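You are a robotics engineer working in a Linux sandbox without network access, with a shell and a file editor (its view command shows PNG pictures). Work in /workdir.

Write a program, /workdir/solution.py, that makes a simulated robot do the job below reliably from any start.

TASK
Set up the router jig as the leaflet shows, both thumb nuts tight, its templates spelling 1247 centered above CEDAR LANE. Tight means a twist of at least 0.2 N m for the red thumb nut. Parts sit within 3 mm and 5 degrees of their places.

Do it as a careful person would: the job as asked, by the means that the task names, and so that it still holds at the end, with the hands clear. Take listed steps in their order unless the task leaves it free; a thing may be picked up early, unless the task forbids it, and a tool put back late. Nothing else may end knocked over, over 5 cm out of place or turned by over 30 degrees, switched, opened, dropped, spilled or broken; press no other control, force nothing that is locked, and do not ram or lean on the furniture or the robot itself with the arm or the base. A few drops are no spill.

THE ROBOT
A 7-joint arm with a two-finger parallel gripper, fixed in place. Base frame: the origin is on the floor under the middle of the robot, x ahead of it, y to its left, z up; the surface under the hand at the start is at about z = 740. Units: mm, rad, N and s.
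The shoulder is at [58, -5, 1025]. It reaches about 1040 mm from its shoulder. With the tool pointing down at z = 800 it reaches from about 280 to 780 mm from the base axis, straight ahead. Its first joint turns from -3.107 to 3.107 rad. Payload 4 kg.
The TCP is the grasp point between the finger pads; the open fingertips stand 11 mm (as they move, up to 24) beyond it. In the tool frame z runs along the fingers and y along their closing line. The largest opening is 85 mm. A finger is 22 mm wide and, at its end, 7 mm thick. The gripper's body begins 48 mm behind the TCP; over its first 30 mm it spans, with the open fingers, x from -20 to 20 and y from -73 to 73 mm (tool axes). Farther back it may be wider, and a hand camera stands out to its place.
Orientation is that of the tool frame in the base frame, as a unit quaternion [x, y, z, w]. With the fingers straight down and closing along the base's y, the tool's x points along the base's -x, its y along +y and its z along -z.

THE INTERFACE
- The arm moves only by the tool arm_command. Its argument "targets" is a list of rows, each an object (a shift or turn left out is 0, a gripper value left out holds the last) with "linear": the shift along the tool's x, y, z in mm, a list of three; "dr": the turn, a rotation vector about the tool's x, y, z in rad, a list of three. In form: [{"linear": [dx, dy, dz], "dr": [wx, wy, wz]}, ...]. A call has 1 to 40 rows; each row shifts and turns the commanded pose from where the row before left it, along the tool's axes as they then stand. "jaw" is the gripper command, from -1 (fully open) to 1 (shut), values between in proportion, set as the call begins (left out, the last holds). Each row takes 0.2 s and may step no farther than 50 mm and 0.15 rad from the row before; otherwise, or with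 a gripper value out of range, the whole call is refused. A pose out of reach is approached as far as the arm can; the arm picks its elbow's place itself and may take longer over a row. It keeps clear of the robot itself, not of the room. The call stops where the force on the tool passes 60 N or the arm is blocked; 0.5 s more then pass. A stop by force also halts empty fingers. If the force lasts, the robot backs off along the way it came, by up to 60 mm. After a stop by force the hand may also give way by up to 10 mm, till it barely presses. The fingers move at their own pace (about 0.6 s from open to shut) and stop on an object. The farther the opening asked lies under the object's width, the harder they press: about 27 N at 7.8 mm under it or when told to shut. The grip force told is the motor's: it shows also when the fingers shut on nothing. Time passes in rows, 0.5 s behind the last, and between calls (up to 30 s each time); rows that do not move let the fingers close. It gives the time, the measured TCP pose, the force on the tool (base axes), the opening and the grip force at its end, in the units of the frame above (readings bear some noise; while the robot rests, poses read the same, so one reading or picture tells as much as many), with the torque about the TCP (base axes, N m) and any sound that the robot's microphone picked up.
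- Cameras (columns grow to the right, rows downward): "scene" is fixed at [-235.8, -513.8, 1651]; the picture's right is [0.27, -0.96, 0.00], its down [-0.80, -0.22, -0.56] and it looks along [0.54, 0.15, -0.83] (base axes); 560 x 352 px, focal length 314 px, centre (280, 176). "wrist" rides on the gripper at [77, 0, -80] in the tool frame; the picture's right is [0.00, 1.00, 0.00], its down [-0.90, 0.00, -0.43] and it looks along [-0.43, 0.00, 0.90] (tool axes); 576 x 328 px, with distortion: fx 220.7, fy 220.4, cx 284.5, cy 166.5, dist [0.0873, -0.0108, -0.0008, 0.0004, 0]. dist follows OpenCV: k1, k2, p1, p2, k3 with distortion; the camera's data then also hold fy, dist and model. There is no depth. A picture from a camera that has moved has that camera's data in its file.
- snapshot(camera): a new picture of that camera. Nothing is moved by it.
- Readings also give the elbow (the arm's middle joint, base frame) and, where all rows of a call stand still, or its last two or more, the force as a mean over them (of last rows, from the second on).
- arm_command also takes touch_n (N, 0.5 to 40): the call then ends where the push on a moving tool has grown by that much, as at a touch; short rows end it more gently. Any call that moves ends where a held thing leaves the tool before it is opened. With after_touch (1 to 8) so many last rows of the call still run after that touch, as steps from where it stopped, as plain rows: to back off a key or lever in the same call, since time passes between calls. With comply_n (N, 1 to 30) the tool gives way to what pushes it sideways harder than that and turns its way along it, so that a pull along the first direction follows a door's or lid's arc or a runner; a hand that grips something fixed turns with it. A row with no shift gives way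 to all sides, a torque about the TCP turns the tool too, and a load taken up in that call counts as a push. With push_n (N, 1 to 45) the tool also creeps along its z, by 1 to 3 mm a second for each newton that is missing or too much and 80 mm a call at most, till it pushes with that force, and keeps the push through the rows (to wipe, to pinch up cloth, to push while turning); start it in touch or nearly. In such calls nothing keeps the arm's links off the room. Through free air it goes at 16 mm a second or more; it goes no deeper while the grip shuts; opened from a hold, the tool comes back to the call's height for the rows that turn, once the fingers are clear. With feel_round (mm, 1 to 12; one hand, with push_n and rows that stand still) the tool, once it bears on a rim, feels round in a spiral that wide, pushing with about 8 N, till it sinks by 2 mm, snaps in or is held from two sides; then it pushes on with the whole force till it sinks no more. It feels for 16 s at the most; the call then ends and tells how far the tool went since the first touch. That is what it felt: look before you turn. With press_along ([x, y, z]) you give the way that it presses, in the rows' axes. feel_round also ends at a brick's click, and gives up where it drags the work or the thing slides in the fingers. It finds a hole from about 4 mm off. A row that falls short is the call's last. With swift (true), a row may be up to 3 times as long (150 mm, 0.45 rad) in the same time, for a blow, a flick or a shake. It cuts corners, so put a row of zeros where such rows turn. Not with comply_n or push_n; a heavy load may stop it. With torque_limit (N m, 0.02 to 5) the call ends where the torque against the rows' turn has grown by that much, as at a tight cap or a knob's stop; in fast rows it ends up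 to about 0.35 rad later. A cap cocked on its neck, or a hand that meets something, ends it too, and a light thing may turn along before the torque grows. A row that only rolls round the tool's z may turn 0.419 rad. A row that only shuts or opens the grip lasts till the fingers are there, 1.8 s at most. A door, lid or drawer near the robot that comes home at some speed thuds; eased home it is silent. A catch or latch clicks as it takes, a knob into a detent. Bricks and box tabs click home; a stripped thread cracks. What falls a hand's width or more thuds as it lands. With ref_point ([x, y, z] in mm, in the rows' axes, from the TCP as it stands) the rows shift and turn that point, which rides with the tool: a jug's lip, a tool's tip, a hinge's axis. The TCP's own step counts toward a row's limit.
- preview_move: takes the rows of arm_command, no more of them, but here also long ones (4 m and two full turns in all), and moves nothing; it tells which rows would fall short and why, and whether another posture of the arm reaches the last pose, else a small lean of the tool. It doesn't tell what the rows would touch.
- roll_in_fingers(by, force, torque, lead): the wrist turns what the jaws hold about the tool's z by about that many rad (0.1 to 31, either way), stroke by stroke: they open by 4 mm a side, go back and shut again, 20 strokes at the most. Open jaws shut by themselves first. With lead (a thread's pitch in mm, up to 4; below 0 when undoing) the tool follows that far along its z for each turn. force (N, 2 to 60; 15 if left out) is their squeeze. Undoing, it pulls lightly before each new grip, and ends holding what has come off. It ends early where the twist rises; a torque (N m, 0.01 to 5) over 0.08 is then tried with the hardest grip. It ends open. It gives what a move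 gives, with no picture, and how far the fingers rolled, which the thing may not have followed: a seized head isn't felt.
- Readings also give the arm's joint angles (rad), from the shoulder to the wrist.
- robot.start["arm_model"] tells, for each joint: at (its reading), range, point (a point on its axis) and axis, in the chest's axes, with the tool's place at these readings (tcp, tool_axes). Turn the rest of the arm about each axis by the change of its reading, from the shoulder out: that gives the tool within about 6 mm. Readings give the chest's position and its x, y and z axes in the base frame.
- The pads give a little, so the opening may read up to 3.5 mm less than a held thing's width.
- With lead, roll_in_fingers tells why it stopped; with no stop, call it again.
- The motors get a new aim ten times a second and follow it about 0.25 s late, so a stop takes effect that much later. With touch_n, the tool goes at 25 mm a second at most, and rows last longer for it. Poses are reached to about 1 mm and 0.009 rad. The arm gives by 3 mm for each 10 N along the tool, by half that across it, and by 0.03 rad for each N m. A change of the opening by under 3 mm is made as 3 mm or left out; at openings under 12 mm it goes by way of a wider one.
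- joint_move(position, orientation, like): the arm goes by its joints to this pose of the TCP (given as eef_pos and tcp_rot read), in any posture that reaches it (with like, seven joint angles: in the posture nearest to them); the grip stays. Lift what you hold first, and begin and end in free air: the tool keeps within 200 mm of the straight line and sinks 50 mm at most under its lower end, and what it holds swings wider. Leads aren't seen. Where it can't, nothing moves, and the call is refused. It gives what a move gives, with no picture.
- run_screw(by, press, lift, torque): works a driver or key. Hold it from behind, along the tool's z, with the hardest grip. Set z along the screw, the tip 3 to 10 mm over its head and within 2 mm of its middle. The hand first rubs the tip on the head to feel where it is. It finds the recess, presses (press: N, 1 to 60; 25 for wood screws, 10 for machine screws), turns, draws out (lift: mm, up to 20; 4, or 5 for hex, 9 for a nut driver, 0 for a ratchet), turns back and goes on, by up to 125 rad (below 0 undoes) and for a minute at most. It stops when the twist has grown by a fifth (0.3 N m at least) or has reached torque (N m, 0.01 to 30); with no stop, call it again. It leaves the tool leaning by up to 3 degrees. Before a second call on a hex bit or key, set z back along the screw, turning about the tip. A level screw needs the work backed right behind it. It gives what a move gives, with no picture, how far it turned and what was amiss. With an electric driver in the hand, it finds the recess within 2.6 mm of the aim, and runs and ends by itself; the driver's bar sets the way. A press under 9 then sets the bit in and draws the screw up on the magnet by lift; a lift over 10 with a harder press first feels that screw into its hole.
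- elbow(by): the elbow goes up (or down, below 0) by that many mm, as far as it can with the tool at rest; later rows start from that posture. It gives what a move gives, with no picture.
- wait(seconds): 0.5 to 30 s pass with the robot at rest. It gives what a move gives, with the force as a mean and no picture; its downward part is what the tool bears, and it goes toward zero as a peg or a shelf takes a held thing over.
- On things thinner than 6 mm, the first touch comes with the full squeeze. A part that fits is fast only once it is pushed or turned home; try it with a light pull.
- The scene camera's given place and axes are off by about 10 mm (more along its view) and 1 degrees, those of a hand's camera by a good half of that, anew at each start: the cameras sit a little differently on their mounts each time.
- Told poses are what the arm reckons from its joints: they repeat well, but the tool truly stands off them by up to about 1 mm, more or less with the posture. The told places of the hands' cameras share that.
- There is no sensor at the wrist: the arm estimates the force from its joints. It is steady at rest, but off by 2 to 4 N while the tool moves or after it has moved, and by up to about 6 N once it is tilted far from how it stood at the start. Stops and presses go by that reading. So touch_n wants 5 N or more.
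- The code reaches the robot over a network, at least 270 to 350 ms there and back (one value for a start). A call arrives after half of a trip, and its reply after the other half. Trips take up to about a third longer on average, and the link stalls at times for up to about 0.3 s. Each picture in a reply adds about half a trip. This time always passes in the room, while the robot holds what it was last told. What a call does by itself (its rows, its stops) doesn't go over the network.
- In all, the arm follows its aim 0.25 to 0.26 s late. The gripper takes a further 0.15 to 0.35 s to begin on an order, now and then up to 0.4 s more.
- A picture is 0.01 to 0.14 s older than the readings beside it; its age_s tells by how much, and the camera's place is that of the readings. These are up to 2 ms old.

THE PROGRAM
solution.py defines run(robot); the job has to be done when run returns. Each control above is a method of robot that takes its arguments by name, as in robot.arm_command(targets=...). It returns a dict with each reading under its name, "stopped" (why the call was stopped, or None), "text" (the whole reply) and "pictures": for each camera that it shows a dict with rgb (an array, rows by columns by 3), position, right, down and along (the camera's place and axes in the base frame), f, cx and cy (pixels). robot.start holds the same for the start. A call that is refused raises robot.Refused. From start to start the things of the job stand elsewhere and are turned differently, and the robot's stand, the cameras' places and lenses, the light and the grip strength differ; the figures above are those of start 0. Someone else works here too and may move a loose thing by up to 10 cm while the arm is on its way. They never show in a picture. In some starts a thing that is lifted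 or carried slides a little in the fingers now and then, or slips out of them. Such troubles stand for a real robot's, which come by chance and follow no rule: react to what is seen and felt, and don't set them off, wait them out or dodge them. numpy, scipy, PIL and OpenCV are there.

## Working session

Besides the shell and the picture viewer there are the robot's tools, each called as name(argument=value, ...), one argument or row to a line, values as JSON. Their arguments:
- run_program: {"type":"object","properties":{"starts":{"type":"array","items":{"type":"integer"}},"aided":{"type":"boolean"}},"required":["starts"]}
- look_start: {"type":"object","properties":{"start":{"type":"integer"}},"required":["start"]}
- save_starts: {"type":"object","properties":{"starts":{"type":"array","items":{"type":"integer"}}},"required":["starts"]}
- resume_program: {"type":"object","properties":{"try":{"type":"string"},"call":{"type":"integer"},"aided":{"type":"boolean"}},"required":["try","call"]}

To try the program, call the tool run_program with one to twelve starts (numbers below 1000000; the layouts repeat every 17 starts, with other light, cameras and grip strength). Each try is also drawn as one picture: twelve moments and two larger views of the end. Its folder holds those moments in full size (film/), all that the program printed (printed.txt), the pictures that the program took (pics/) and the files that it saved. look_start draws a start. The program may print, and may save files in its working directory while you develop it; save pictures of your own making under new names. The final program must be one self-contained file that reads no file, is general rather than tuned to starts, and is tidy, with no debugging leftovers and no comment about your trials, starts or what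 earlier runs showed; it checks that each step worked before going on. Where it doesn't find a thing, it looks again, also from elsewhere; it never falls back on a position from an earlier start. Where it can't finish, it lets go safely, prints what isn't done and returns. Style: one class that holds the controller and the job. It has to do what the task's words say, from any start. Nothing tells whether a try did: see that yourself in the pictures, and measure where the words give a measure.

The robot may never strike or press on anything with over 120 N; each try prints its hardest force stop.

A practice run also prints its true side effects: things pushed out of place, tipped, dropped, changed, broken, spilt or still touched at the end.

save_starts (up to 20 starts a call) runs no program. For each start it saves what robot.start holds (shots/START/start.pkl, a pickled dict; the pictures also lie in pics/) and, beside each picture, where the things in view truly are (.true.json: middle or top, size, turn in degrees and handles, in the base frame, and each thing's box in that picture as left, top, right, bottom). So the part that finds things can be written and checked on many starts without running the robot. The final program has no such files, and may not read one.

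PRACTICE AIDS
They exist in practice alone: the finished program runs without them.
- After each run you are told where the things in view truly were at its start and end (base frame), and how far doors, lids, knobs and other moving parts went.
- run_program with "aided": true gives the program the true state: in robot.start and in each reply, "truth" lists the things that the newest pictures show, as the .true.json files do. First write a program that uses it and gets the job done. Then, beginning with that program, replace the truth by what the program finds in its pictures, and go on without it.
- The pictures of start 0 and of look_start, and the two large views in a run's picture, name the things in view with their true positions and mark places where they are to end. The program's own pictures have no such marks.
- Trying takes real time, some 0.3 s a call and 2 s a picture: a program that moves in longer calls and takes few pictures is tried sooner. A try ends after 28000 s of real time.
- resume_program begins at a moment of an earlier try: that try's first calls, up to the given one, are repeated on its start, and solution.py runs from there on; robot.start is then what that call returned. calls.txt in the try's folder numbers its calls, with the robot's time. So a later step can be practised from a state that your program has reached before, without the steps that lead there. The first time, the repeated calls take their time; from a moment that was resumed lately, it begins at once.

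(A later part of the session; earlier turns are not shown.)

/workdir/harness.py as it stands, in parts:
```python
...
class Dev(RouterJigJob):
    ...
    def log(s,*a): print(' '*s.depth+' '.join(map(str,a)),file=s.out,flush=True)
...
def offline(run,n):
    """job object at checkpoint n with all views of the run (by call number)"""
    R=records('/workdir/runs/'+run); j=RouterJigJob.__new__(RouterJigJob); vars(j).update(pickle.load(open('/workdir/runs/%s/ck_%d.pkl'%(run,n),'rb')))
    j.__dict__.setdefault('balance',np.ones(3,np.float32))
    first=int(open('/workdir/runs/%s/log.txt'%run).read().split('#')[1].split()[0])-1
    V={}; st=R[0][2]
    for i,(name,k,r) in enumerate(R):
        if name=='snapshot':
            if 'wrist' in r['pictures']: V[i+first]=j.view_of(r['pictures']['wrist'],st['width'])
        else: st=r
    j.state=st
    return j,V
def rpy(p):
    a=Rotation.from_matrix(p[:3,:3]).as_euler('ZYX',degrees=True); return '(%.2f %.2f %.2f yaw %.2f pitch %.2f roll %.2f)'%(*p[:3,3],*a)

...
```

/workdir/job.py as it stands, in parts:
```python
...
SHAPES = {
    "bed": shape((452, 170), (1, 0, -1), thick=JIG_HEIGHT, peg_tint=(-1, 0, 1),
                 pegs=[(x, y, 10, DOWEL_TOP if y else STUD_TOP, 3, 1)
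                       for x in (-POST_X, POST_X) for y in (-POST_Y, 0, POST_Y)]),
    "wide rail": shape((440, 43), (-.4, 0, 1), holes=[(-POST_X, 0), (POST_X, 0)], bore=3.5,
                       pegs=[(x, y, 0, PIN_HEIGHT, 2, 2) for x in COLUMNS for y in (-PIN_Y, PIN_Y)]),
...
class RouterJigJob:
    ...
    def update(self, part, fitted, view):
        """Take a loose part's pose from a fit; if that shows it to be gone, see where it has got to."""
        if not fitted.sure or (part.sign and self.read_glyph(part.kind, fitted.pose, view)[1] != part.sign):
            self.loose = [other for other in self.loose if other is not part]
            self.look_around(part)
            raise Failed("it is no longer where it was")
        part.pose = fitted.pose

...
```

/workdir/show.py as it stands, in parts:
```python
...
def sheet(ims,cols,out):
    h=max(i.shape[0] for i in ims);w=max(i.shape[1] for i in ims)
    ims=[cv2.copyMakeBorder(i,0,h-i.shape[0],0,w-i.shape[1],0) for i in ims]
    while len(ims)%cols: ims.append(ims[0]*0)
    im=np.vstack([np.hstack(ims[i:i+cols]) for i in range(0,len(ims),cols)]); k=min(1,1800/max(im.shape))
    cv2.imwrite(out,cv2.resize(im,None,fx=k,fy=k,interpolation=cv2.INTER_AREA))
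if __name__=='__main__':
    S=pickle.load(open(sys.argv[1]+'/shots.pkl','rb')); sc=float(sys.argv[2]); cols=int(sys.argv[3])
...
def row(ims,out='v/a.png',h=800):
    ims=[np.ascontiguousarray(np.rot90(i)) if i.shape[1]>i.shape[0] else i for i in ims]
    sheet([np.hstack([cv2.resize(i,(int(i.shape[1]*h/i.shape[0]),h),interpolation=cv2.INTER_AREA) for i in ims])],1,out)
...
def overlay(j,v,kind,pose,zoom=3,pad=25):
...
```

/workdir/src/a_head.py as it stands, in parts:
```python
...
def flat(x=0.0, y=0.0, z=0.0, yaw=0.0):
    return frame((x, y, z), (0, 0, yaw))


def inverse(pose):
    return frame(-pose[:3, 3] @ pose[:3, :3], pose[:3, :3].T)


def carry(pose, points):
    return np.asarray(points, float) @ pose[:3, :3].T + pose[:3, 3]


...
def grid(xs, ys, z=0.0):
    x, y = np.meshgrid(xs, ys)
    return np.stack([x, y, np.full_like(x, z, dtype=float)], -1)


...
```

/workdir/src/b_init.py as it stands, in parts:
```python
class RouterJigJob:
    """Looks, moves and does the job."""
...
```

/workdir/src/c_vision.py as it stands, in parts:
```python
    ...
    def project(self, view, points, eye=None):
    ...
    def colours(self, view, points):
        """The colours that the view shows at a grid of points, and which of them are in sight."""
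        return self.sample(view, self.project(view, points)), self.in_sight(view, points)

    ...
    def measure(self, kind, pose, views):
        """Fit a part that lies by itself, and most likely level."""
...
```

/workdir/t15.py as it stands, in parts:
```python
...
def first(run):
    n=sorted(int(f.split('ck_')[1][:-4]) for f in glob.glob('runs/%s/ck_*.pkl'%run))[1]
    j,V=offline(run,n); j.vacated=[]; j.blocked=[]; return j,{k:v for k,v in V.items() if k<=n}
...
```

```bash
cd /workdir && cat > lv.sh <<'E'
#!/bin/sh
# lv.sh RUN FROM TO [width]: log between two call numbers, terse
awk -v a=$2 -v b=$3 '/^ *#[0-9]+ /{c=substr($1,2)+0} c>=a && c<=b' /workdir/runs/$1/log.txt | sed -E "s/^ *//; s/shares=/s/; s/ target=.*//; s/ q3 .*//; s/ T\[[^]]*\]//; s/arm_command/ac/; s/; the commanded pose is now the measured one//; s/'//g" | grep -v -E "^(< note|> note|> measure|< measure|> locate|#[0-9]+ snap|> settle|< settle|> find|> plan|> pick|> approach|> line_up|> check_grip|> insert|> install|CHECKPOINT|> lower|> release|> turn_nut|FAILED in (update|locate|approach|line_up|check_grip))" | cut -c1-${4:-150}
E
chmod +x lv.sh; ./lv.sh 022_start108 122 200
```

```text
< locate   (0.09 -59.50 11.69 yaw -0.06 pitch -0.01 roll 0.00)
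< find  <clamp bar (755.35 -112.22 756.38 y15.95 t0.00)> 
#123 249s joint_move  -> [688.8, -175.3, 841.3] F[-1.8, 1.5, 1.7] w85.2
#124 250s ac[1]  -> [688.9, -175.2, 838.2] F[-1.7, 0.6, 1.6] w85.2
#126 252s ac[3]  -> [703.1, -87.6, 838.4] F[1.6, 0.7, 0.7] w85.2
< locate   (-420.77 64.60 -20.88 yaw 150.65 pitch 0.01 roll -0.01)
< plan  <hold=(0.00 0.00 15.30 y0.00 t180.00) opening=32 depth=8.50 cost=0.28
#128 254s ac[1]  -> [702.3, -86.0, 850.2] F[-0.1, 0.7, 1.4] w85.2
#129 256s ac[5] {jaw: 0.25} -> [754.9, -111.8, 812.9] F[0.0, -1.0, 0.8] w32.4
< fit clamp bar <(754.48 -111.99 757.44 y15.91 t0.00) score=0.81 s[0.81 1.   0.  ]> 
#131 258s ac[2]  -> [754.2, -112.1, 790.1] F[-1.6, 0.2, 1.5] w32.4
#132 260s ac[6] {touch_n: 6.0} -> [754.3, -112.1, 771.9] F[-0.5, -0.1, 0.0] w32.4
#133 262s ac[1] {jaw: 1.0} -> [754.4, -112.2, 771.9] F[0.3, -1.0, -0.8] w24.0
#134 264s ac[8]  -> [754.0, -112.1, 849.6] F[-1.3, -0.5, -0.5] w24.0
#135 267s joint_move  -> [557.1, -218.9, 850.1] F[-0.2, -0.1, 0.3] w24.0
#136 268s ac[1]  -> [557.4, -219.1, 840.6] F[-1.1, -0.4, -1.2] w24.0
< fit clamp bar <(556.63 -218.58 825.78 y-44.78 t0.15) score=0.70 s[0.7  0.87 0.  ]> 
< check_grip   grip (0.04 -0.26 -14.66 yaw -0.06 pitch -0.04 roll 0.00) in jig (-204.79 0.03 47.66 yaw 90.05 pitch 0.21 roll 0.01)
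#138 272s ac[11] {touch_n: 6.0} -> [557.1, -219.2, 818.9] F[-2.6, 0.2, 1.4] w24.0
TEXT stopped in row 10: TOUCH
< fit clamp bar <(557.51 -219.37 805.66 y-44.77 t0.10) score=0.67 s[0.67 0.8  0.  ]> 
< check_grip   grip (0.56 -0.26 -13.66 yaw -0.06 pitch -0.12 roll 0.00) in jig (-204.51 0.41 26.96 yaw 90.06 pitch 0.13 roll 0.01)
#140 274s ac[3] {touch_n: 6.0} -> [557.0, -219.2, 818.5] F[-2.8, 0.3, 0.4] w24.0
TEXT stopped in row 3: TOUCH
< fit clamp bar <(557.57 -219.36 805.57 y-44.80 t0.19) score=0.73 s[0.73 0.76 0.  ]> 
< check_grip   grip (0.69 -0.27 -13.38 yaw -0.07 pitch -0.31 roll 0.00) in jig (-204.43 0.47 26.84 yaw 90.04 pitch -0.06 roll 0.01)
> feel_round [2]
#142 292s ac[10] {push_n: 10, feel_round: 2, press_along: [0.00445986620401388, 0.00032999010029699147, 0.9999900002999913]} -> [556.5, -218.5, 812.7]
TEXT mean force: [-3.6, 1.16, 7.68] | the tool went since the first touch: [-0.8, 0.7, -0.2]
#143 294s ac[1] {jaw: 0.27} -> [556.3, -218.4, 812.8] F[-1.4, 0.8, -0.9] w31.2
#144 296s ac[5]  -> [555.8, -217.4, 849.1] F[0.4, 0.3, 1.0] w31.2
< find  <clamp bar (556.79 -219.22 799.32 y-44.12 t0.45)> 
#145 298s ac[3] {jaw: -1.0} -> [527.6, -135.3, 851.1] F[-1.4, -0.7, 1.4] w85.2
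#147 300s ac[3]  -> [491.8, -218.2, 850.5] F[-3.1, -0.5, -0.7] w85.2
> look_around [<clamp bar (556.79 -219.22 799.32 y-44.12 t0.45)>]
#149 302s ac[3]  -> [492.1, -217.9, 950.6] F[-1.4, 1.4, -0.4] w85.2
#151 304s ac[3]  -> [528.2, -135.8, 951.4] F[-0.7, 1.4, -0.2] w85.2
< find  <clamp bar (190.73 -652.96 756.50 y45.04 t0.00)> 
#153 310s joint_move  -> [277.5, -599.7, 838.2] F[-1.4, 1.3, 1.5] w85.2
#155 312s ac[3]  -> [190.0, -616.9, 838.6] F[0.6, 2.0, -0.4] w85.2
< locate   (361.11 44.51 -20.24 yaw 179.86 pitch 0.01 roll -0.00)
< plan  <hold=(-0.00 -0.00 15.30 y180.00 t180.00) opening=32 depth=8.50 cost=0.23
#157 315s ac[1]  -> [189.2, -616.4, 850.7] F[-1.6, 0.8, -1.5] w85.2
#158 316s ac[5] {jaw: 0.25} -> [189.5, -652.5, 812.7] F[0.5, -0.4, 0.2] w31.6
< fit clamp bar <(190.54 -651.68 757.94 y45.02 t0.00) score=0.94 s[0.94 1.   0.  ]> 
#160 318s ac[2]  -> [190.1, -651.8, 790.1] F[-0.2, 1.2, 0.5] w31.6
#161 320s ac[6] {touch_n: 6.0} -> [190.6, -651.5, 773.3] F[-0.8, -0.5, 1.1] w31.6
#162 322s ac[1] {jaw: 1.0} -> [190.3, -651.5, 773.2] F[-0.7, -0.5, 1.5] w24.0
#163 324s ac[8]  -> [190.6, -651.2, 850.4] F[-1.3, 0.2, 0.0] w24.0
#164 327s joint_move  -> [557.4, -219.0, 850.8] F[0.1, -1.3, 0.0] w24.0
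#165 328s ac[1]  -> [556.6, -218.9, 841.6] F[-0.5, 0.4, -0.6] w24.0
< fit clamp bar <(556.50 -218.81 826.26 y135.16 t0.13) score=0.80 s[0.8 1.  0. ]> 
< check_grip   grip (0.23 -0.27 -15.41 yaw -179.99 pitch 0.16 roll 0.00) in jig (-204.34 -0.45 47.91 yaw -90.14 pitch 0.05 roll 0.05)
#167 331s ac[5]  -> [557.7, -219.1, 841.2] F[0.1, -0.8, -0.8] w24.0
#168 332s ac[5]  -> [557.1, -219.1, 841.8] F[-1.2, 0.8, 0.1] w24.0
#169 334s ac[5]  -> [557.5, -218.3, 841.9] F[0.2, -0.4, 0.6] w24.0
#170 336s ac[5]  -> [556.9, -219.2, 841.3] F[-0.8, 1.2, 0.1] w24.0
#171 338s ac[5]  -> [557.3, -218.8, 841.7] F[0.5, 1.1, -0.3] w24.0
#172 340s ac[12] {touch_n: 6.0} -> [557.4, -218.7, 824.3] F[0.0, -0.8, 1.9] w24.0
TEXT stopped in row 9: TOUCH
< fit clamp bar <(557.45 -218.52 809.20 y135.13 t0.09) score=0.73 s[0.73 0.64 0.  ]> 
< check_grip   grip (0.17 -0.29 -15.14 yaw 180.00 pitch 0.07 roll 0.00) in jig (-205.03 -0.08 30.88 yaw -90.15 pitch -0.04 roll 0.05)
#174 342s ac[5] {touch_n: 6.0} -> [557.6, -218.9, 824.2] F[-0.4, -1.2, 1.3] w24.0
TEXT stopped in row 3: TOUCH
< fit clamp bar <(557.55 -218.51 809.14 y135.13 t0.13) score=0.73 s[0.73 0.67 0.  ]> 
< check_grip   grip (0.16 -0.29 -15.20 yaw 180.00 pitch -0.02 roll 0.00) in jig (-205.03 0.19 30.72 yaw -90.15 pitch -0.12 roll 0.05)
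> feel_round [2]
#176 360s ac[10] {push_n: 10, feel_round: 2, press_along: [0.0018485527172624615, -0.0007642285043227924, 0.9999979994018211]} -> [557.0, -217.7, 824.
TEXT mean force: [-2.34, 0.04, 7.77] | the tool went since the first touch: [-0.7, 1.2, -0.2]
< fit clamp bar <(556.80 -217.61 809.74 y135.82 t0.81) score=0.71 s[0.71 0.67 0.  ]> 
< check_grip   grip (0.21 -0.30 -14.56 yaw -179.99 pitch 0.70 roll -0.00) in jig (-205.38 -0.99 31.26 yaw -89.41 pitch 0.73 roll 0.37)
> feel_round [2]
#178 378s ac[10] {push_n: 10, feel_round: 2, press_along: [-0.0004044602757938532, -0.006315186682444622, 0.9999799772140695]} -> [557.5, -218.0, 824.
TEXT mean force: [-3.62, -2.63, 7.8] | the tool went since the first touch: [0.3, -0.2, -0.1]
< fit clamp bar <(557.34 -217.97 809.68 y135.40 t0.59) score=0.76 s[0.76 0.64 0.  ]> 
< check_grip   grip (0.21 -0.29 -14.56 yaw 179.99 pitch 0.42 roll -0.00) in jig (-205.49 -0.44 31.17 yaw -89.75 pitch 0.38 roll 0.52)
> feel_round [3]
#180 395s ac[10] {push_n: 10, feel_round: 3, press_along: [0.0006712368037541314, -0.008913864935568259, 0.999960045428348]} -> [556.3, -217.3, 824.0]
TEXT mean force: [-1.81, -1.48, 7.86] | the tool went since the first touch: [-1.2, 0.6, -0.1]
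< fit clamp bar <(556.01 -217.36 809.35 y137.98 t0.42) score=0.48 s[0.48 0.67 0.  ]> 
< check_grip   grip (0.25 -0.27 -14.54 yaw 179.99 pitch 0.05 roll -0.00) in jig (-205.22 -1.66 31.18 yaw -87.32 pitch 0.29 roll 0.29)
> feel_round [4]
#182 413s ac[10] {push_n: 10, feel_round: 4, press_along: [-0.004022493946246672, -0.0048830274770357614, 0.9999799875923072]} -> [552.4, -213.8, 823.
TEXT mean force: [-1.96, -0.26, 7.57] | the tool went since the first touch: [-3.8, 3.6, -0.2]
< fit clamp bar <(552.50 -213.94 809.19 y142.00 t0.41) score=0.44 s[0.44 0.69 0.  ]> 
FAILED in insert : it is not seen in the fingers
> recover []
> set_aside []
#184 415s ac[2]  -> [552.6, -213.2, 846.1] F[-0.1, 0.8, -1.5] w24.0
#185 418s joint_move  -> [248.0, -234.2, 849.8] F[0.8, 0.5, 0.5] w24.0
#186 419s ac[3]  -> [248.7, -233.4, 801.8] F[0.4, 0.4, 0.1] w24.0
#187 423s ac[15] {touch_n: 6.0} -> [248.6, -234.1, 773.3] F[-1.7, -0.9, 1.8] w24.0
TEXT stopped in row 15: TOUCH
#188 424s ac[1] {jaw: 0.27} -> [248.6, -234.1, 773.3] F[-1.4, -0.7, 0.9] w31.2
#189 426s ac[5]  -> [247.9, -234.0, 813.4] F[-1.0, 0.6, -0.1] w31.2
< find  <clamp bar (248.55 -234.39 758.76 y133.84 t0.27)> 
#190 428s ac[4]  -> [248.2, -234.4, 853.2] F[-0.7, 0.9, 0.0] w31.2
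#191 435s joint_move  -> [239.3, -250.3, 854.2] F[-2.3, 0.0, -0.9] w31.2
#192 436s ac[3] {jaw: -1.0} -> [239.6, -249.9, 837.9] F[-1.6, 0.9, -0.4] w85.2
#194 438s ac[3]  -> [169.4, -307.0, 838.2] F[-0.9, -0.1, 0.2] w85.2
< locate   (22.99 -208.21 -20.26 yaw -91.36 pitch 0.00 roll 0.01)
< plan  <hold=(-0.00 -0.00 15.30 y180.00 t180.00) opening=32 depth=8.50 cost=0.85
#196 440s ac[3]  -> [169.4, -306.6, 852.9] F[-1.0, -0.5, 0.0] w85.2
#197 448s joint_move  -> [249.1, -234.5, 851.4] F[-0.8, -1.3, 1.2] w85.2
#198 449s ac[4] {jaw: 0.25} -> [249.1, -234.9, 813.1] F[-1.3, 0.5, 1.8] w32.4
< fit clamp bar <(248.61 -234.16 757.98 y133.88 t0.00) score=0.72 s[0.72 1.   0.  ]> 
#200 451s ac[2]  -> [247.8, -233.8, 790.0] F[-0.3, 1.8, 1.1] w32.4
```

```bash
cd /workdir && cat > t20.py <<'E'
from harness import *
import show
j,V=offline('022_start108',122); tg=j.jig@flat(-205,0,21,np.pi/2)
vs=[V[146],V[148]]
f=j.measure('clamp bar',tg,vs); print(rpy(inverse(j.jig)@f.pose),f.score,f.shares)
ims=[show.overlay(j,v,'clamp bar',tg,3,25) for v in vs]
j,V=offline('022_start104',136); tg=j.jig@flat(-205,0,21,np.pi/2)
print([k for k in V if 140<k<175])
ims.append(np.ascontiguousarray(np.rot90((255*(V[155].image/255)**.6).astype(np.uint8)[:,:,::-1])))
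show.row(ims,h=900)
E
python t20.py;  ./lv.sh 022_start104 136 157
```

```text
(-204.96 -0.58 20.05 yaw 90.73 pitch -0.00 roll -0.02) 0.3191489361702128 [0.47 0.56 0.  ]
[143, 150, 153, 155, 162, 164, 168, 174]
< locate   (-0.47 -59.96 11.76 yaw 179.95 pitch 0.01 roll -0.00)
< find  <clamp bar (693.20 -221.22 757.05 y45.11 t0.00)> 
#137 274s joint_move  -> [639.9, -302.1, 839.7] F[0.6, -1.7, 1.0] w85.2
#139 276s ac[3]  -> [668.9, -217.0, 838.5] F[2.5, -1.4, 0.8] w85.2
< locate   (-354.63 63.25 -20.23 yaw -179.94 pitch 0.01 roll -0.00)
< plan  <hold=(0.00 0.00 15.30 y0.00 t180.00) opening=32 depth=8.50 cost=0.40
#141 278s ac[1]  -> [669.1, -216.6, 850.6] F[3.0, -1.1, 0.2] w85.2
#142 280s ac[5] {jaw: 0.25} -> [692.6, -220.6, 814.0] F[1.2, 0.5, 1.8] w32.4
< fit clamp bar <(692.28 -220.92 758.34 y45.11 t0.00) score=0.91 s[0.91 0.85 0.  ]> 
#144 282s ac[2]  -> [692.5, -220.6, 790.4] F[1.1, -1.1, 0.9] w32.4
#145 284s ac[6] {touch_n: 6.0} -> [692.1, -221.1, 773.3] F[1.2, -1.6, -0.4] w32.4
#146 285s ac[1] {jaw: 1.0} -> [692.2, -221.1, 773.6] F[1.2, -1.8, -0.2] w24.0
#147 288s ac[8]  -> [691.6, -221.0, 850.8] F[1.0, 0.3, -0.7] w24.0
#148 293s joint_move  -> [541.3, -281.8, 850.6] F[2.8, -0.5, 0.1] w24.0
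#149 294s ac[1]  -> [541.7, -282.2, 841.3] F[1.5, -0.5, -0.6] w24.0
< fit clamp bar <(541.95 -282.89 826.57 y-44.97 t2.76) score=0.78 s[0.78 0.81 0.  ]> 
< check_grip   grip (0.22 -0.06 -14.97 yaw -0.02 pitch -2.88 roll 0.00) in jig (-204.87 0.02 47.78 yaw 89.96 pitch -2.80 roll 0.20)
#151 296s ac[3]  -> [542.2, -282.5, 841.4] F[0.7, -1.3, -1.4] w24.0
#152 299s ac[11] {touch_n: 6.0} -> [542.6, -283.1, 817.2] F[0.4, -0.8, 1.6] w24.0
TEXT stopped in row 11: TOUCH
< fit clamp bar <(542.26 -283.15 802.86 y-44.83 t0.57) score=0.59 s[0.59 0.72 0.  ]> 
< check_grip   grip (0.29 -0.08 -14.39 yaw 0.04 pitch -2.87 roll -0.00) in jig (-204.73 0.78 24.26 yaw 90.03 pitch -0.49 roll -0.25)
#154 301s ac[2] {touch_n: 6.0} -> [542.6, -282.4, 816.4] F[-0.5, -0.6, 5.3] w24.0
< fit clamp bar <(542.37 -283.20 807.62 y-44.88 t2.67) score=0.36 s[0.36 0.75 0.  ]> 
FAILED in insert : it is not seen in the fingers
> recover []
> set_aside []
#156 305s ac[15]  -> [272.6, -280.5, 801.5] F[0.9, -0.8, 0.1] w24.0
#157 308s ac[15] {touch_n: 6.0} -> [272.7, -280.0, 776.2] F[2.9, -1.0, 0.7] w24.0
TEXT stopped in row 13: TOUCH
```

View /workdir/v/a.png

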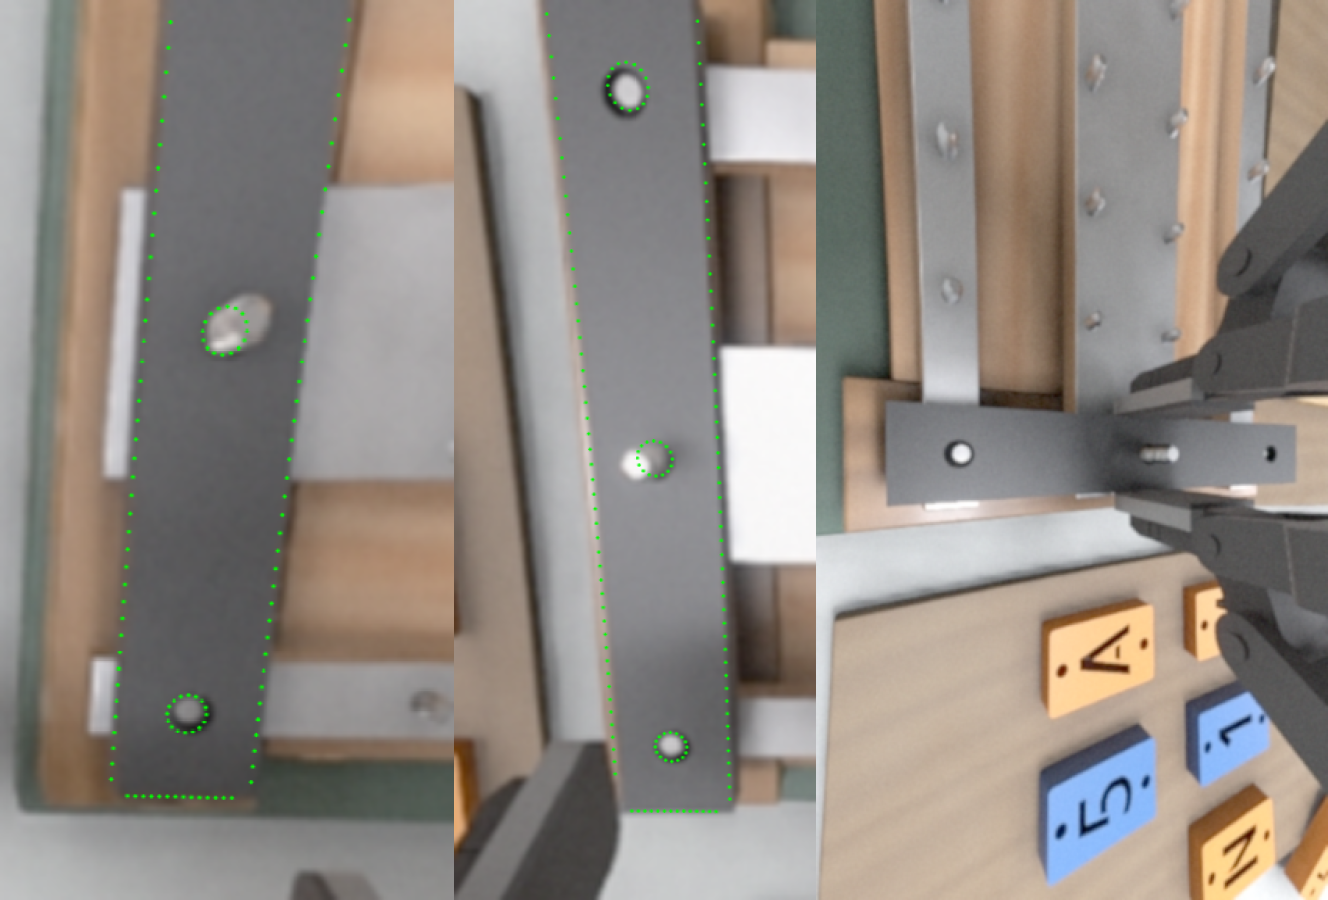

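```bash
cd /workdir && cat > mkset.py <<'E'
"""collect (kind, tag, views, start pose, result) of every measure/fit at top level by replaying logs: uses log lines for poses"""
from harness import *
import re,glob,sys
def parse(s):
    x,y,z,yw,t=map(float,re.search(r'\(([-\d.]+) ([-\d.]+) ([-\d.]+) y([-\d.]+) t([-\d.]+)\)',s).groups()); return flat(x,y,z,np.radians(yw)),t
out=[]
for run in sys.argv[2:]:
    cks=sorted(int(f.split('ck_')[1][:-4]) for f in glob.glob('runs/%s/ck_*.pkl'%run)); j,V=offline(run,cks[1])
    slim=RouterJigJob.__new__(RouterJigJob); vars(slim).update({k:v for k,v in vars(j).items() if k!='state'})
    snaps=[]; cur=None; ctx=None
    for l in open('runs/%s/log.txt'%run):
        l=l.strip()
        if l.startswith('#') and 'snap' in l: snaps.append(int(l[1:].split()[0]))
        if l.startswith('> locate'): cur=l; ctx='locate'
        if l.startswith('> approach'): cur=l; ctx='approach'
        if l.startswith('> check_grip'): ctx='grip'
        kind=next((k for k in SHAPES if cur and '<'+k in cur),None)
        if l.startswith('< measure') and ctx=='locate' or l.startswith('< fit') and ctx in('approach','grip'):
            ks=snaps[-2:] if ctx=='locate' else snaps[-1:]
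            if kind in sys.argv[1].split(','):
                vs=[copy.copy(V[k]) for k in ks]
                for v in vs: v.image=v.image.astype(np.float16)
                out.append(Record(run=run,ks=ks,kind=kind,ctx=ctx,j=slim,views=vs,start=parse(cur)[0],res=parse(l)[0],tilt=parse(l)[1],score=float(re.search(r'score=([\d.]+)',l).group(1))))
            ctx=None
pickle.dump(out,open('v/set_%s.pkl'%sys.argv[1].split(',')[0].replace(' ','_'),'wb')); print(len(out))
E
python mkset.py "clamp bar" $(cd runs; ls -d 022_*) && cat > t21.py <<'E'
from harness import *
import show,sys
def load(name):
    S=pickle.load(open('v/set_%s.pkl'%name,'rb'))
    for s in S:
        for v in s.views: v.image=v.image.astype(np.float32)
    return S
def strip(j,v,pose,lx=90,ly=32,k=3):
    c,seen=j.colours(v,carry(pose,grid(np.arange(-ly,ly,1/k),np.arange(-lx,lx,1/k))[...,[1,0,2]]))
    return (255*(np.clip(c,0,255)/255)**0.7*np.where(seen,1,.6)[...,None]).astype(np.uint8)[:,:,::-1].copy()
if __name__=='__main__':
    S=load('clamp_bar'); ims=[]; seen={}
    for i,s in enumerate(S):
        if s.ctx=='locate' and s.res[2,3]<780 and seen.setdefault(s.run,0)<2:
            seen[s.run]+=1
            im=strip(s.j,s.views[0],s.res); cv2.putText(im,'%s %d'%(s.run[9:],i),(3,18),0,.6,(0,255,255),2); cv2.putText(im,'%.2f t%.0f'%(s.score,s.tilt),(3,530),0,.6,(0,255,255),2); ims.append(im)
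    show.sheet(ims,9,'v/a.png')
E
python t21.py
```

```text
268
```

View /workdir/v/a.png

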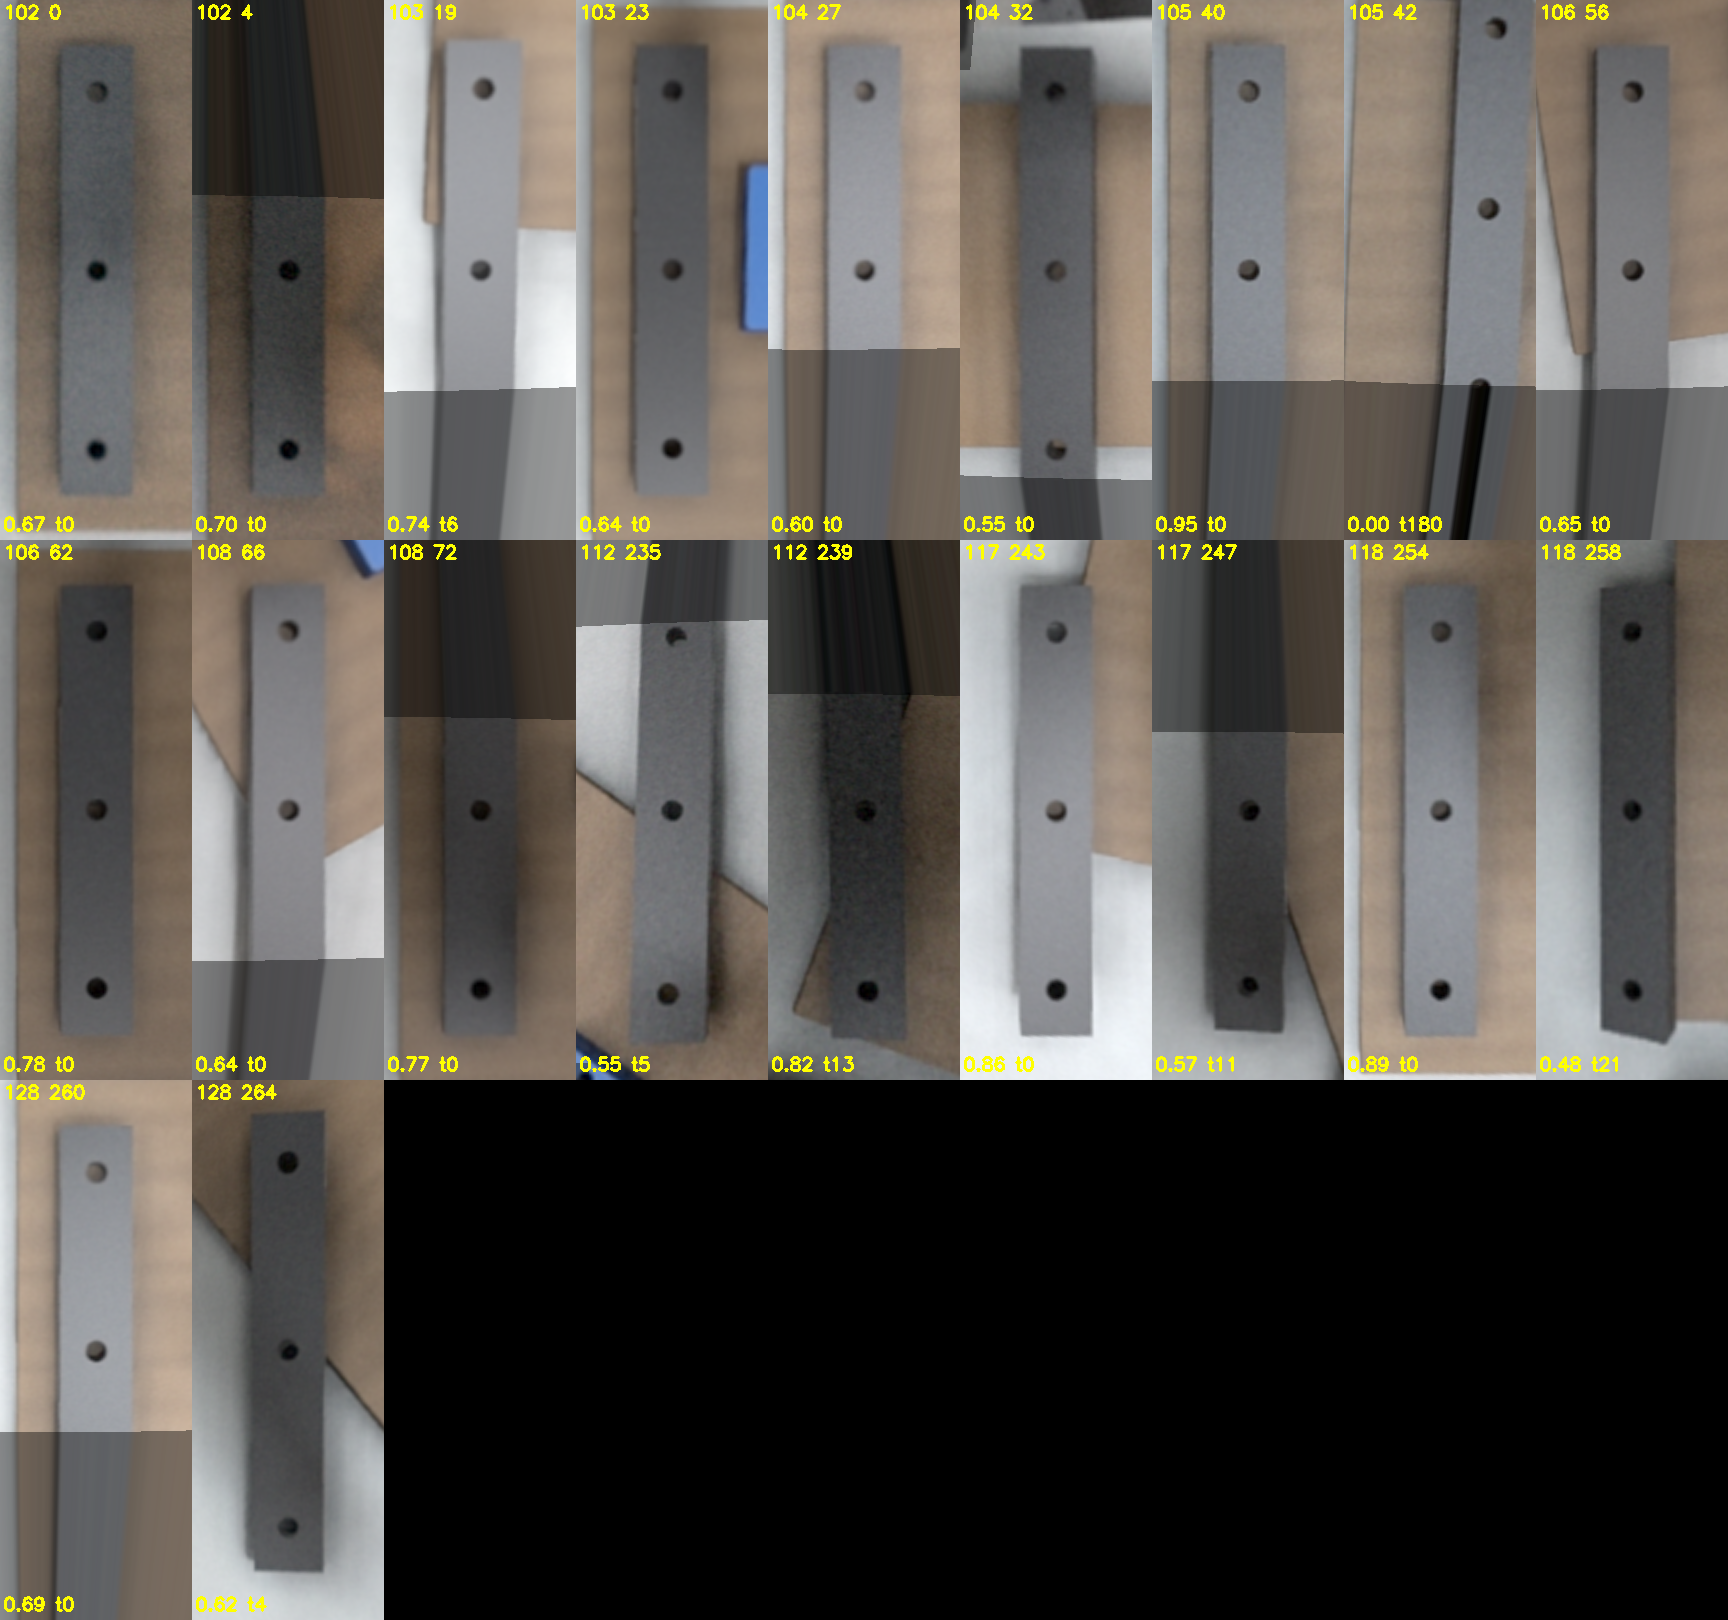

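```bash
cd /workdir; ./lv.sh 022_start102 257 280 | grep -v -E "joint_move|ac\[5\]  "; echo; ./lv.sh 022_start103 186 230 | grep -v -E "joint_move|ac\[5\]  "; grep -E "< measure" runs/022_start102/log.txt | sed -n '12,20p' | cut -c1-120
```

```text
#258 598s ac[1] {jaw: -1.0} -> [576.4, -120.7, 899.8] F[0.0, 1.0, -0.3] w85.2
#260 600s ac[3]  -> [540.2, -202.4, 899.9] F[-1.1, 1.0, -0.6] w85.2
< locate   (-204.63 0.24 42.65 yaw 25.44 pitch 5.73 roll 0.02)
#263 610s ac[3] {jaw: 0.13} -> [541.2, -212.5, 835.8] F[-1.3, 0.6, 0.1] w37.2
#264 673s roll_in_fingers {by: 31, lead: 1.0, torque: 0.4} -> [541.7, -213.1, 834.1] F[-0.3, 1.2, 0.3] w36.4
TEXT mean force: [-0.36, 1.09, 0.34] | fingers rolled: 16.057 | strokes: 6
#265 733s roll_in_fingers {by: 31, lead: 1.0, torque: 0.4} -> [541.6, -212.4, 833.0] F[-0.3, 1.2, 0.3] w36.4
TEXT mean force: [-0.44, 1.2, 0.26] | fingers rolled: 12.566 | strokes: 5
#266 805s roll_in_fingers {by: 31, lead: 1.0, torque: 0.4} -> [541.1, -212.2, 831.9] F[-0.8, 0.8, 1.2] w36.4
TEXT mean force: [-0.86, 0.99, 1.19] | fingers rolled: 9.634 | strokes: 7 | stopped: the twist at the wrist rose to the torque asked for
#267 814s roll_in_fingers {by: 2, lead: 1.0, torque: 0.4} -> [540.1, -212.5, 832.0] F[-1.7, 0.8, 0.6] w36.9
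TEXT mean force: [-1.68, 0.83, 0.72] | fingers rolled: 2.007 | strokes: 2
< turn_nut  False 
< find  <thumb nut (541.41 -212.57 820.89 y-109.58 t5.70)> 
#270 821s ac[1] {jaw: -1.0} -> [543.9, -203.5, 900.5] F[-0.9, 0.4, 0.2] w85.2
#272 823s ac[3]  -> [580.5, -121.4, 900.7] F[-1.2, 1.8, -0.2] w85.2
< locate   (-206.19 -1.46 38.56 yaw -127.05 pitch 23.08 roll -0.03)
< plan  <hold=(-0.00 -0.00 15.25 y150.00 t180.00) opening=33 depth=8.50 cost=0.35
#274 827s ac[3] {jaw: 0.22} -> [537.9, -188.8, 867.4] F[0.0, -0.5, -0.6] w33.5
< fit thumb nut <(540.91 -210.43 816.84 y97.94 t23.09) score=0.87 s[0.   0.19 0.87]> 
#276 829s ac[2]  -> [538.8, -197.9, 845.9] F[-1.1, 0.0, 0.0] w33.5
#277 831s ac[6] {touch_n: 6.0} -> [540.6, -204.8, 831.4] F[-1.0, -0.2, 1.8] w33.5
#278 832s ac[1] {jaw: 1.0} -> [540.1, -204.3, 831.8] F[-1.9, 1.9, 2.4] w25.2
TEXT stopped in row 4: the held thing left the tool
FAILED in pick : a move was stopped: stopped in row 4: the held thing left the tool
> recover []
> look_around [<thumb nut (541.16 -211.28 830.27 y97.80 t23.14)>]
#280 835s ac[3]  -> [540.4, -204.6, 857.9] F[-0.9, -0.2, -0.4] w0.0

#190 398s ac[7] {touch_n: 6.0} -> [483.1, 282.7, 834.9] F[0.5, 0.5, 2.0] w25.2
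TEXT stopped in row 7: TOUCH
#191 399s ac[1] {jaw: 0.25} -> [483.1, 282.7, 834.9] F[0.1, 0.4, 1.6] w32.5
< find  <thumb nut (483.02 282.77 819.86 y-60.04 t0.11)> 
#194 410s ac[1] {jaw: -1.0} -> [539.9, 197.2, 880.6] F[-0.1, 0.6, 0.5] w85.3
#196 412s ac[3]  -> [489.5, 271.2, 880.6] F[-0.5, -0.6, -0.2] w85.3
< locate   (-206.18 1.45 43.89 yaw 126.87 pitch 20.28 roll 0.01)
< plan  <hold=(-0.00 0.00 15.25 y90.00 t180.00) opening=33 depth=8.50 cost=0.35
#198 415s ac[4] {jaw: 0.22} -> [499.2, 295.4, 873.0] F[-0.6, -2.1, -0.7] w32.8
< fit thumb nut <(482.92 284.51 821.59 y36.84 t20.29) score=0.28 s[0.   1.   0.28]> 
#200 417s ac[2]  -> [491.5, 291.1, 852.3] F[0.5, -1.2, 0.2] w32.8
#201 419s ac[6] {touch_n: 6.0} -> [487.5, 287.9, 835.2] F[-0.1, -1.3, 0.4] w32.8
#202 421s ac[1] {jaw: 1.0} -> [490.7, 291.0, 842.5] F[0.2, -0.5, -0.6] w0.0
TEXT mean force: [2.86, 1.85, 3.85] | stopped in row 1: the held thing left the tool
#203 423s ac[1] {jaw: 0.22} -> [490.8, 291.1, 842.4] F[-0.1, -1.0, 0.5] w32.8
FAILED in pick : the fingers did not close on it
< find  <thumb nut (482.92 284.51 821.59 y36.84 t20.29)> 
#204 424s ac[1]  -> [490.8, 291.1, 854.6] F[-0.1, -0.2, -0.3] w32.8
#206 432s ac[1] {jaw: -1.0} -> [413.4, 284.6, 882.2] F[1.6, 0.2, -0.2] w85.3
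#208 434s ac[3]  -> [463.9, 209.6, 882.4] F[1.0, -0.5, 0.5] w85.3
< locate   (-205.56 -4.87 45.08 yaw -160.23 pitch 18.73 roll -0.01)
< plan  <hold=(0.00 0.00 15.25 y-60.00 t180.00) opening=33 depth=8.50 cost=0.11
#210 438s ac[4] {jaw: 0.22} -> [472.2, 299.8, 875.2] F[-0.1, -1.2, 0.9] w32.8
< fit thumb nut <(479.75 284.35 822.30 y109.74 t18.74) score=0.33 s[0.   1.   0.33]> 
#212 439s ac[2]  -> [476.4, 293.3, 853.2] F[-1.8, -0.7, 1.5] w32.8
#213 442s ac[6] {touch_n: 6.0} -> [478.3, 289.8, 836.7] F[-0.7, -0.2, 2.0] w32.8
#214 443s ac[1] {jaw: 1.0} -> [476.1, 298.7, 842.0] F[-0.1, -0.8, 1.2] w0.0
TEXT mean force: [-4.05, 3.65, 5.85] | stopped in row 1: the held thing left the tool
#215 445s ac[1] {jaw: 0.22} -> [475.9, 298.9, 841.9] F[-0.3, -0.6, 1.0] w32.8
FAILED in pick : the fingers did not close on it
< find  <thumb nut (479.75 284.35 822.30 y109.74 t18.74)> 
#216 447s ac[3]  -> [475.3, 298.6, 860.0] F[-0.4, -0.5, 0.2] w32.8
#218 454s ac[1] {jaw: -1.0} -> [477.1, 268.3, 882.9] F[-1.2, 0.3, -1.0] w85.3
#220 457s ac[3]  -> [527.0, 193.6, 883.3] F[-0.2, -0.4, -0.2] w85.3
< locate   (-205.10 -3.21 44.07 yaw -141.10 pitch 16.72 roll -0.01)
< plan  <hold=(0.00 0.00 15.25 y-30.00 t180.00) opening=33 depth=8.50 cost=0.33
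#223 465s ac[1] {jaw: 0.22} -> [470.1, 295.2, 874.6] F[0.6, -0.6, 1.0] w32.5
< fit thumb nut <(479.96 283.29 821.35 y128.88 t16.72) score=0.48 s[0.   0.88 0.48]> 
#225 467s ac[2]  -> [474.5, 290.8, 852.3] F[0.2, -0.1, 1.1] w32.5
#226 469s ac[6] {touch_n: 6.0} -> [476.5, 286.1, 835.8] F[0.3, 0.7, 2.3] w32.5
#227 471s ac[1] {jaw: 1.0} -> [476.5, 286.4, 836.2] F[0.2, 0.6, 2.8] w26.5
TEXT stopped in row 5: the held thing left the tool
FAILED in pick : a move was stopped: stopped in row 5: the held thing left the tool
> recover []
> look_around [<thumb nut (479.55 284.10 839.86 y128.69 t16.82)>]
#229 473s ac[1]  -> [476.7, 287.5, 861.3] F[0.6, -0.8, 0.1] w0.0
  < measure  <(711.08 -17.31 755.58 y-85.58 t0.00) score=0.85 shares=[0.   0.84 0.88]> 
  < measure  <(541.41 -212.57 820.89 y-109.58 t5.70) score=0.70 shares=[0.   0.47 0.82]> 
  < measure  <(541.32 -210.27 816.80 y97.94 t23.09) score=0.88 shares=[0.   0.38 0.9 ]> 
  < measure  <(543.75 -212.53 815.90 y56.93 t14.88) score=0.82 shares=[0.  0.5 0.9]> 
  < measure  <(542.92 -214.89 813.40 y-120.66 t9.99) score=0.58 shares=[0.   0.84 0.78]> 
  < measure  <(544.09 -215.37 814.52 y-56.41 t14.15) score=0.68 shares=[0.   0.5  0.78]> 
  < measure  <(541.65 -211.33 816.64 y64.21 t20.23) score=0.87 shares=[0.   0.53 0.92]> 
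  < measure  <(541.28 -214.44 805.51 y73.45 t168.84) score=0.78 shares=[0.   0.53 0.89]> 
  < measure  <(541.56 -213.17 814.88 y-49.12 t11.82) score=0.65 shares=[0.   0.44 0.72]> 
```

```bash
cd /workdir && python mkset.py "thumb nut" $(cd runs; ls -d 022_*) && cat > t22.py <<'E'
from t21 import *
S=load('thumb_nut'); ims=[]; seen={}
for i,s in enumerate(S):
    if s.ctx=='locate' and seen.setdefault(s.run,0)<4:
        seen[s.run]+=1
        for v in s.views[:2]:
            px=s.j.project(v,s.res[:3,3]-(0,0,5)); im=cv2.getRectSubPix(v.image,(56,56),tuple(map(float,px)))
            im=cv2.resize((255*(np.clip(im,0,255)/255)**.7).astype(np.uint8)[:,:,::-1],None,fx=3.2,fy=3.2,interpolation=cv2.INTER_CUBIC)
            cv2.putText(im,'%s %d t%.0f'%(s.run[9:],i,s.tilt),(3,14),0,.5,(0,255,255),1); ims.append(im)
show.sheet(ims,8,'v/a.png')
E
python t22.py
```

```text
195
```

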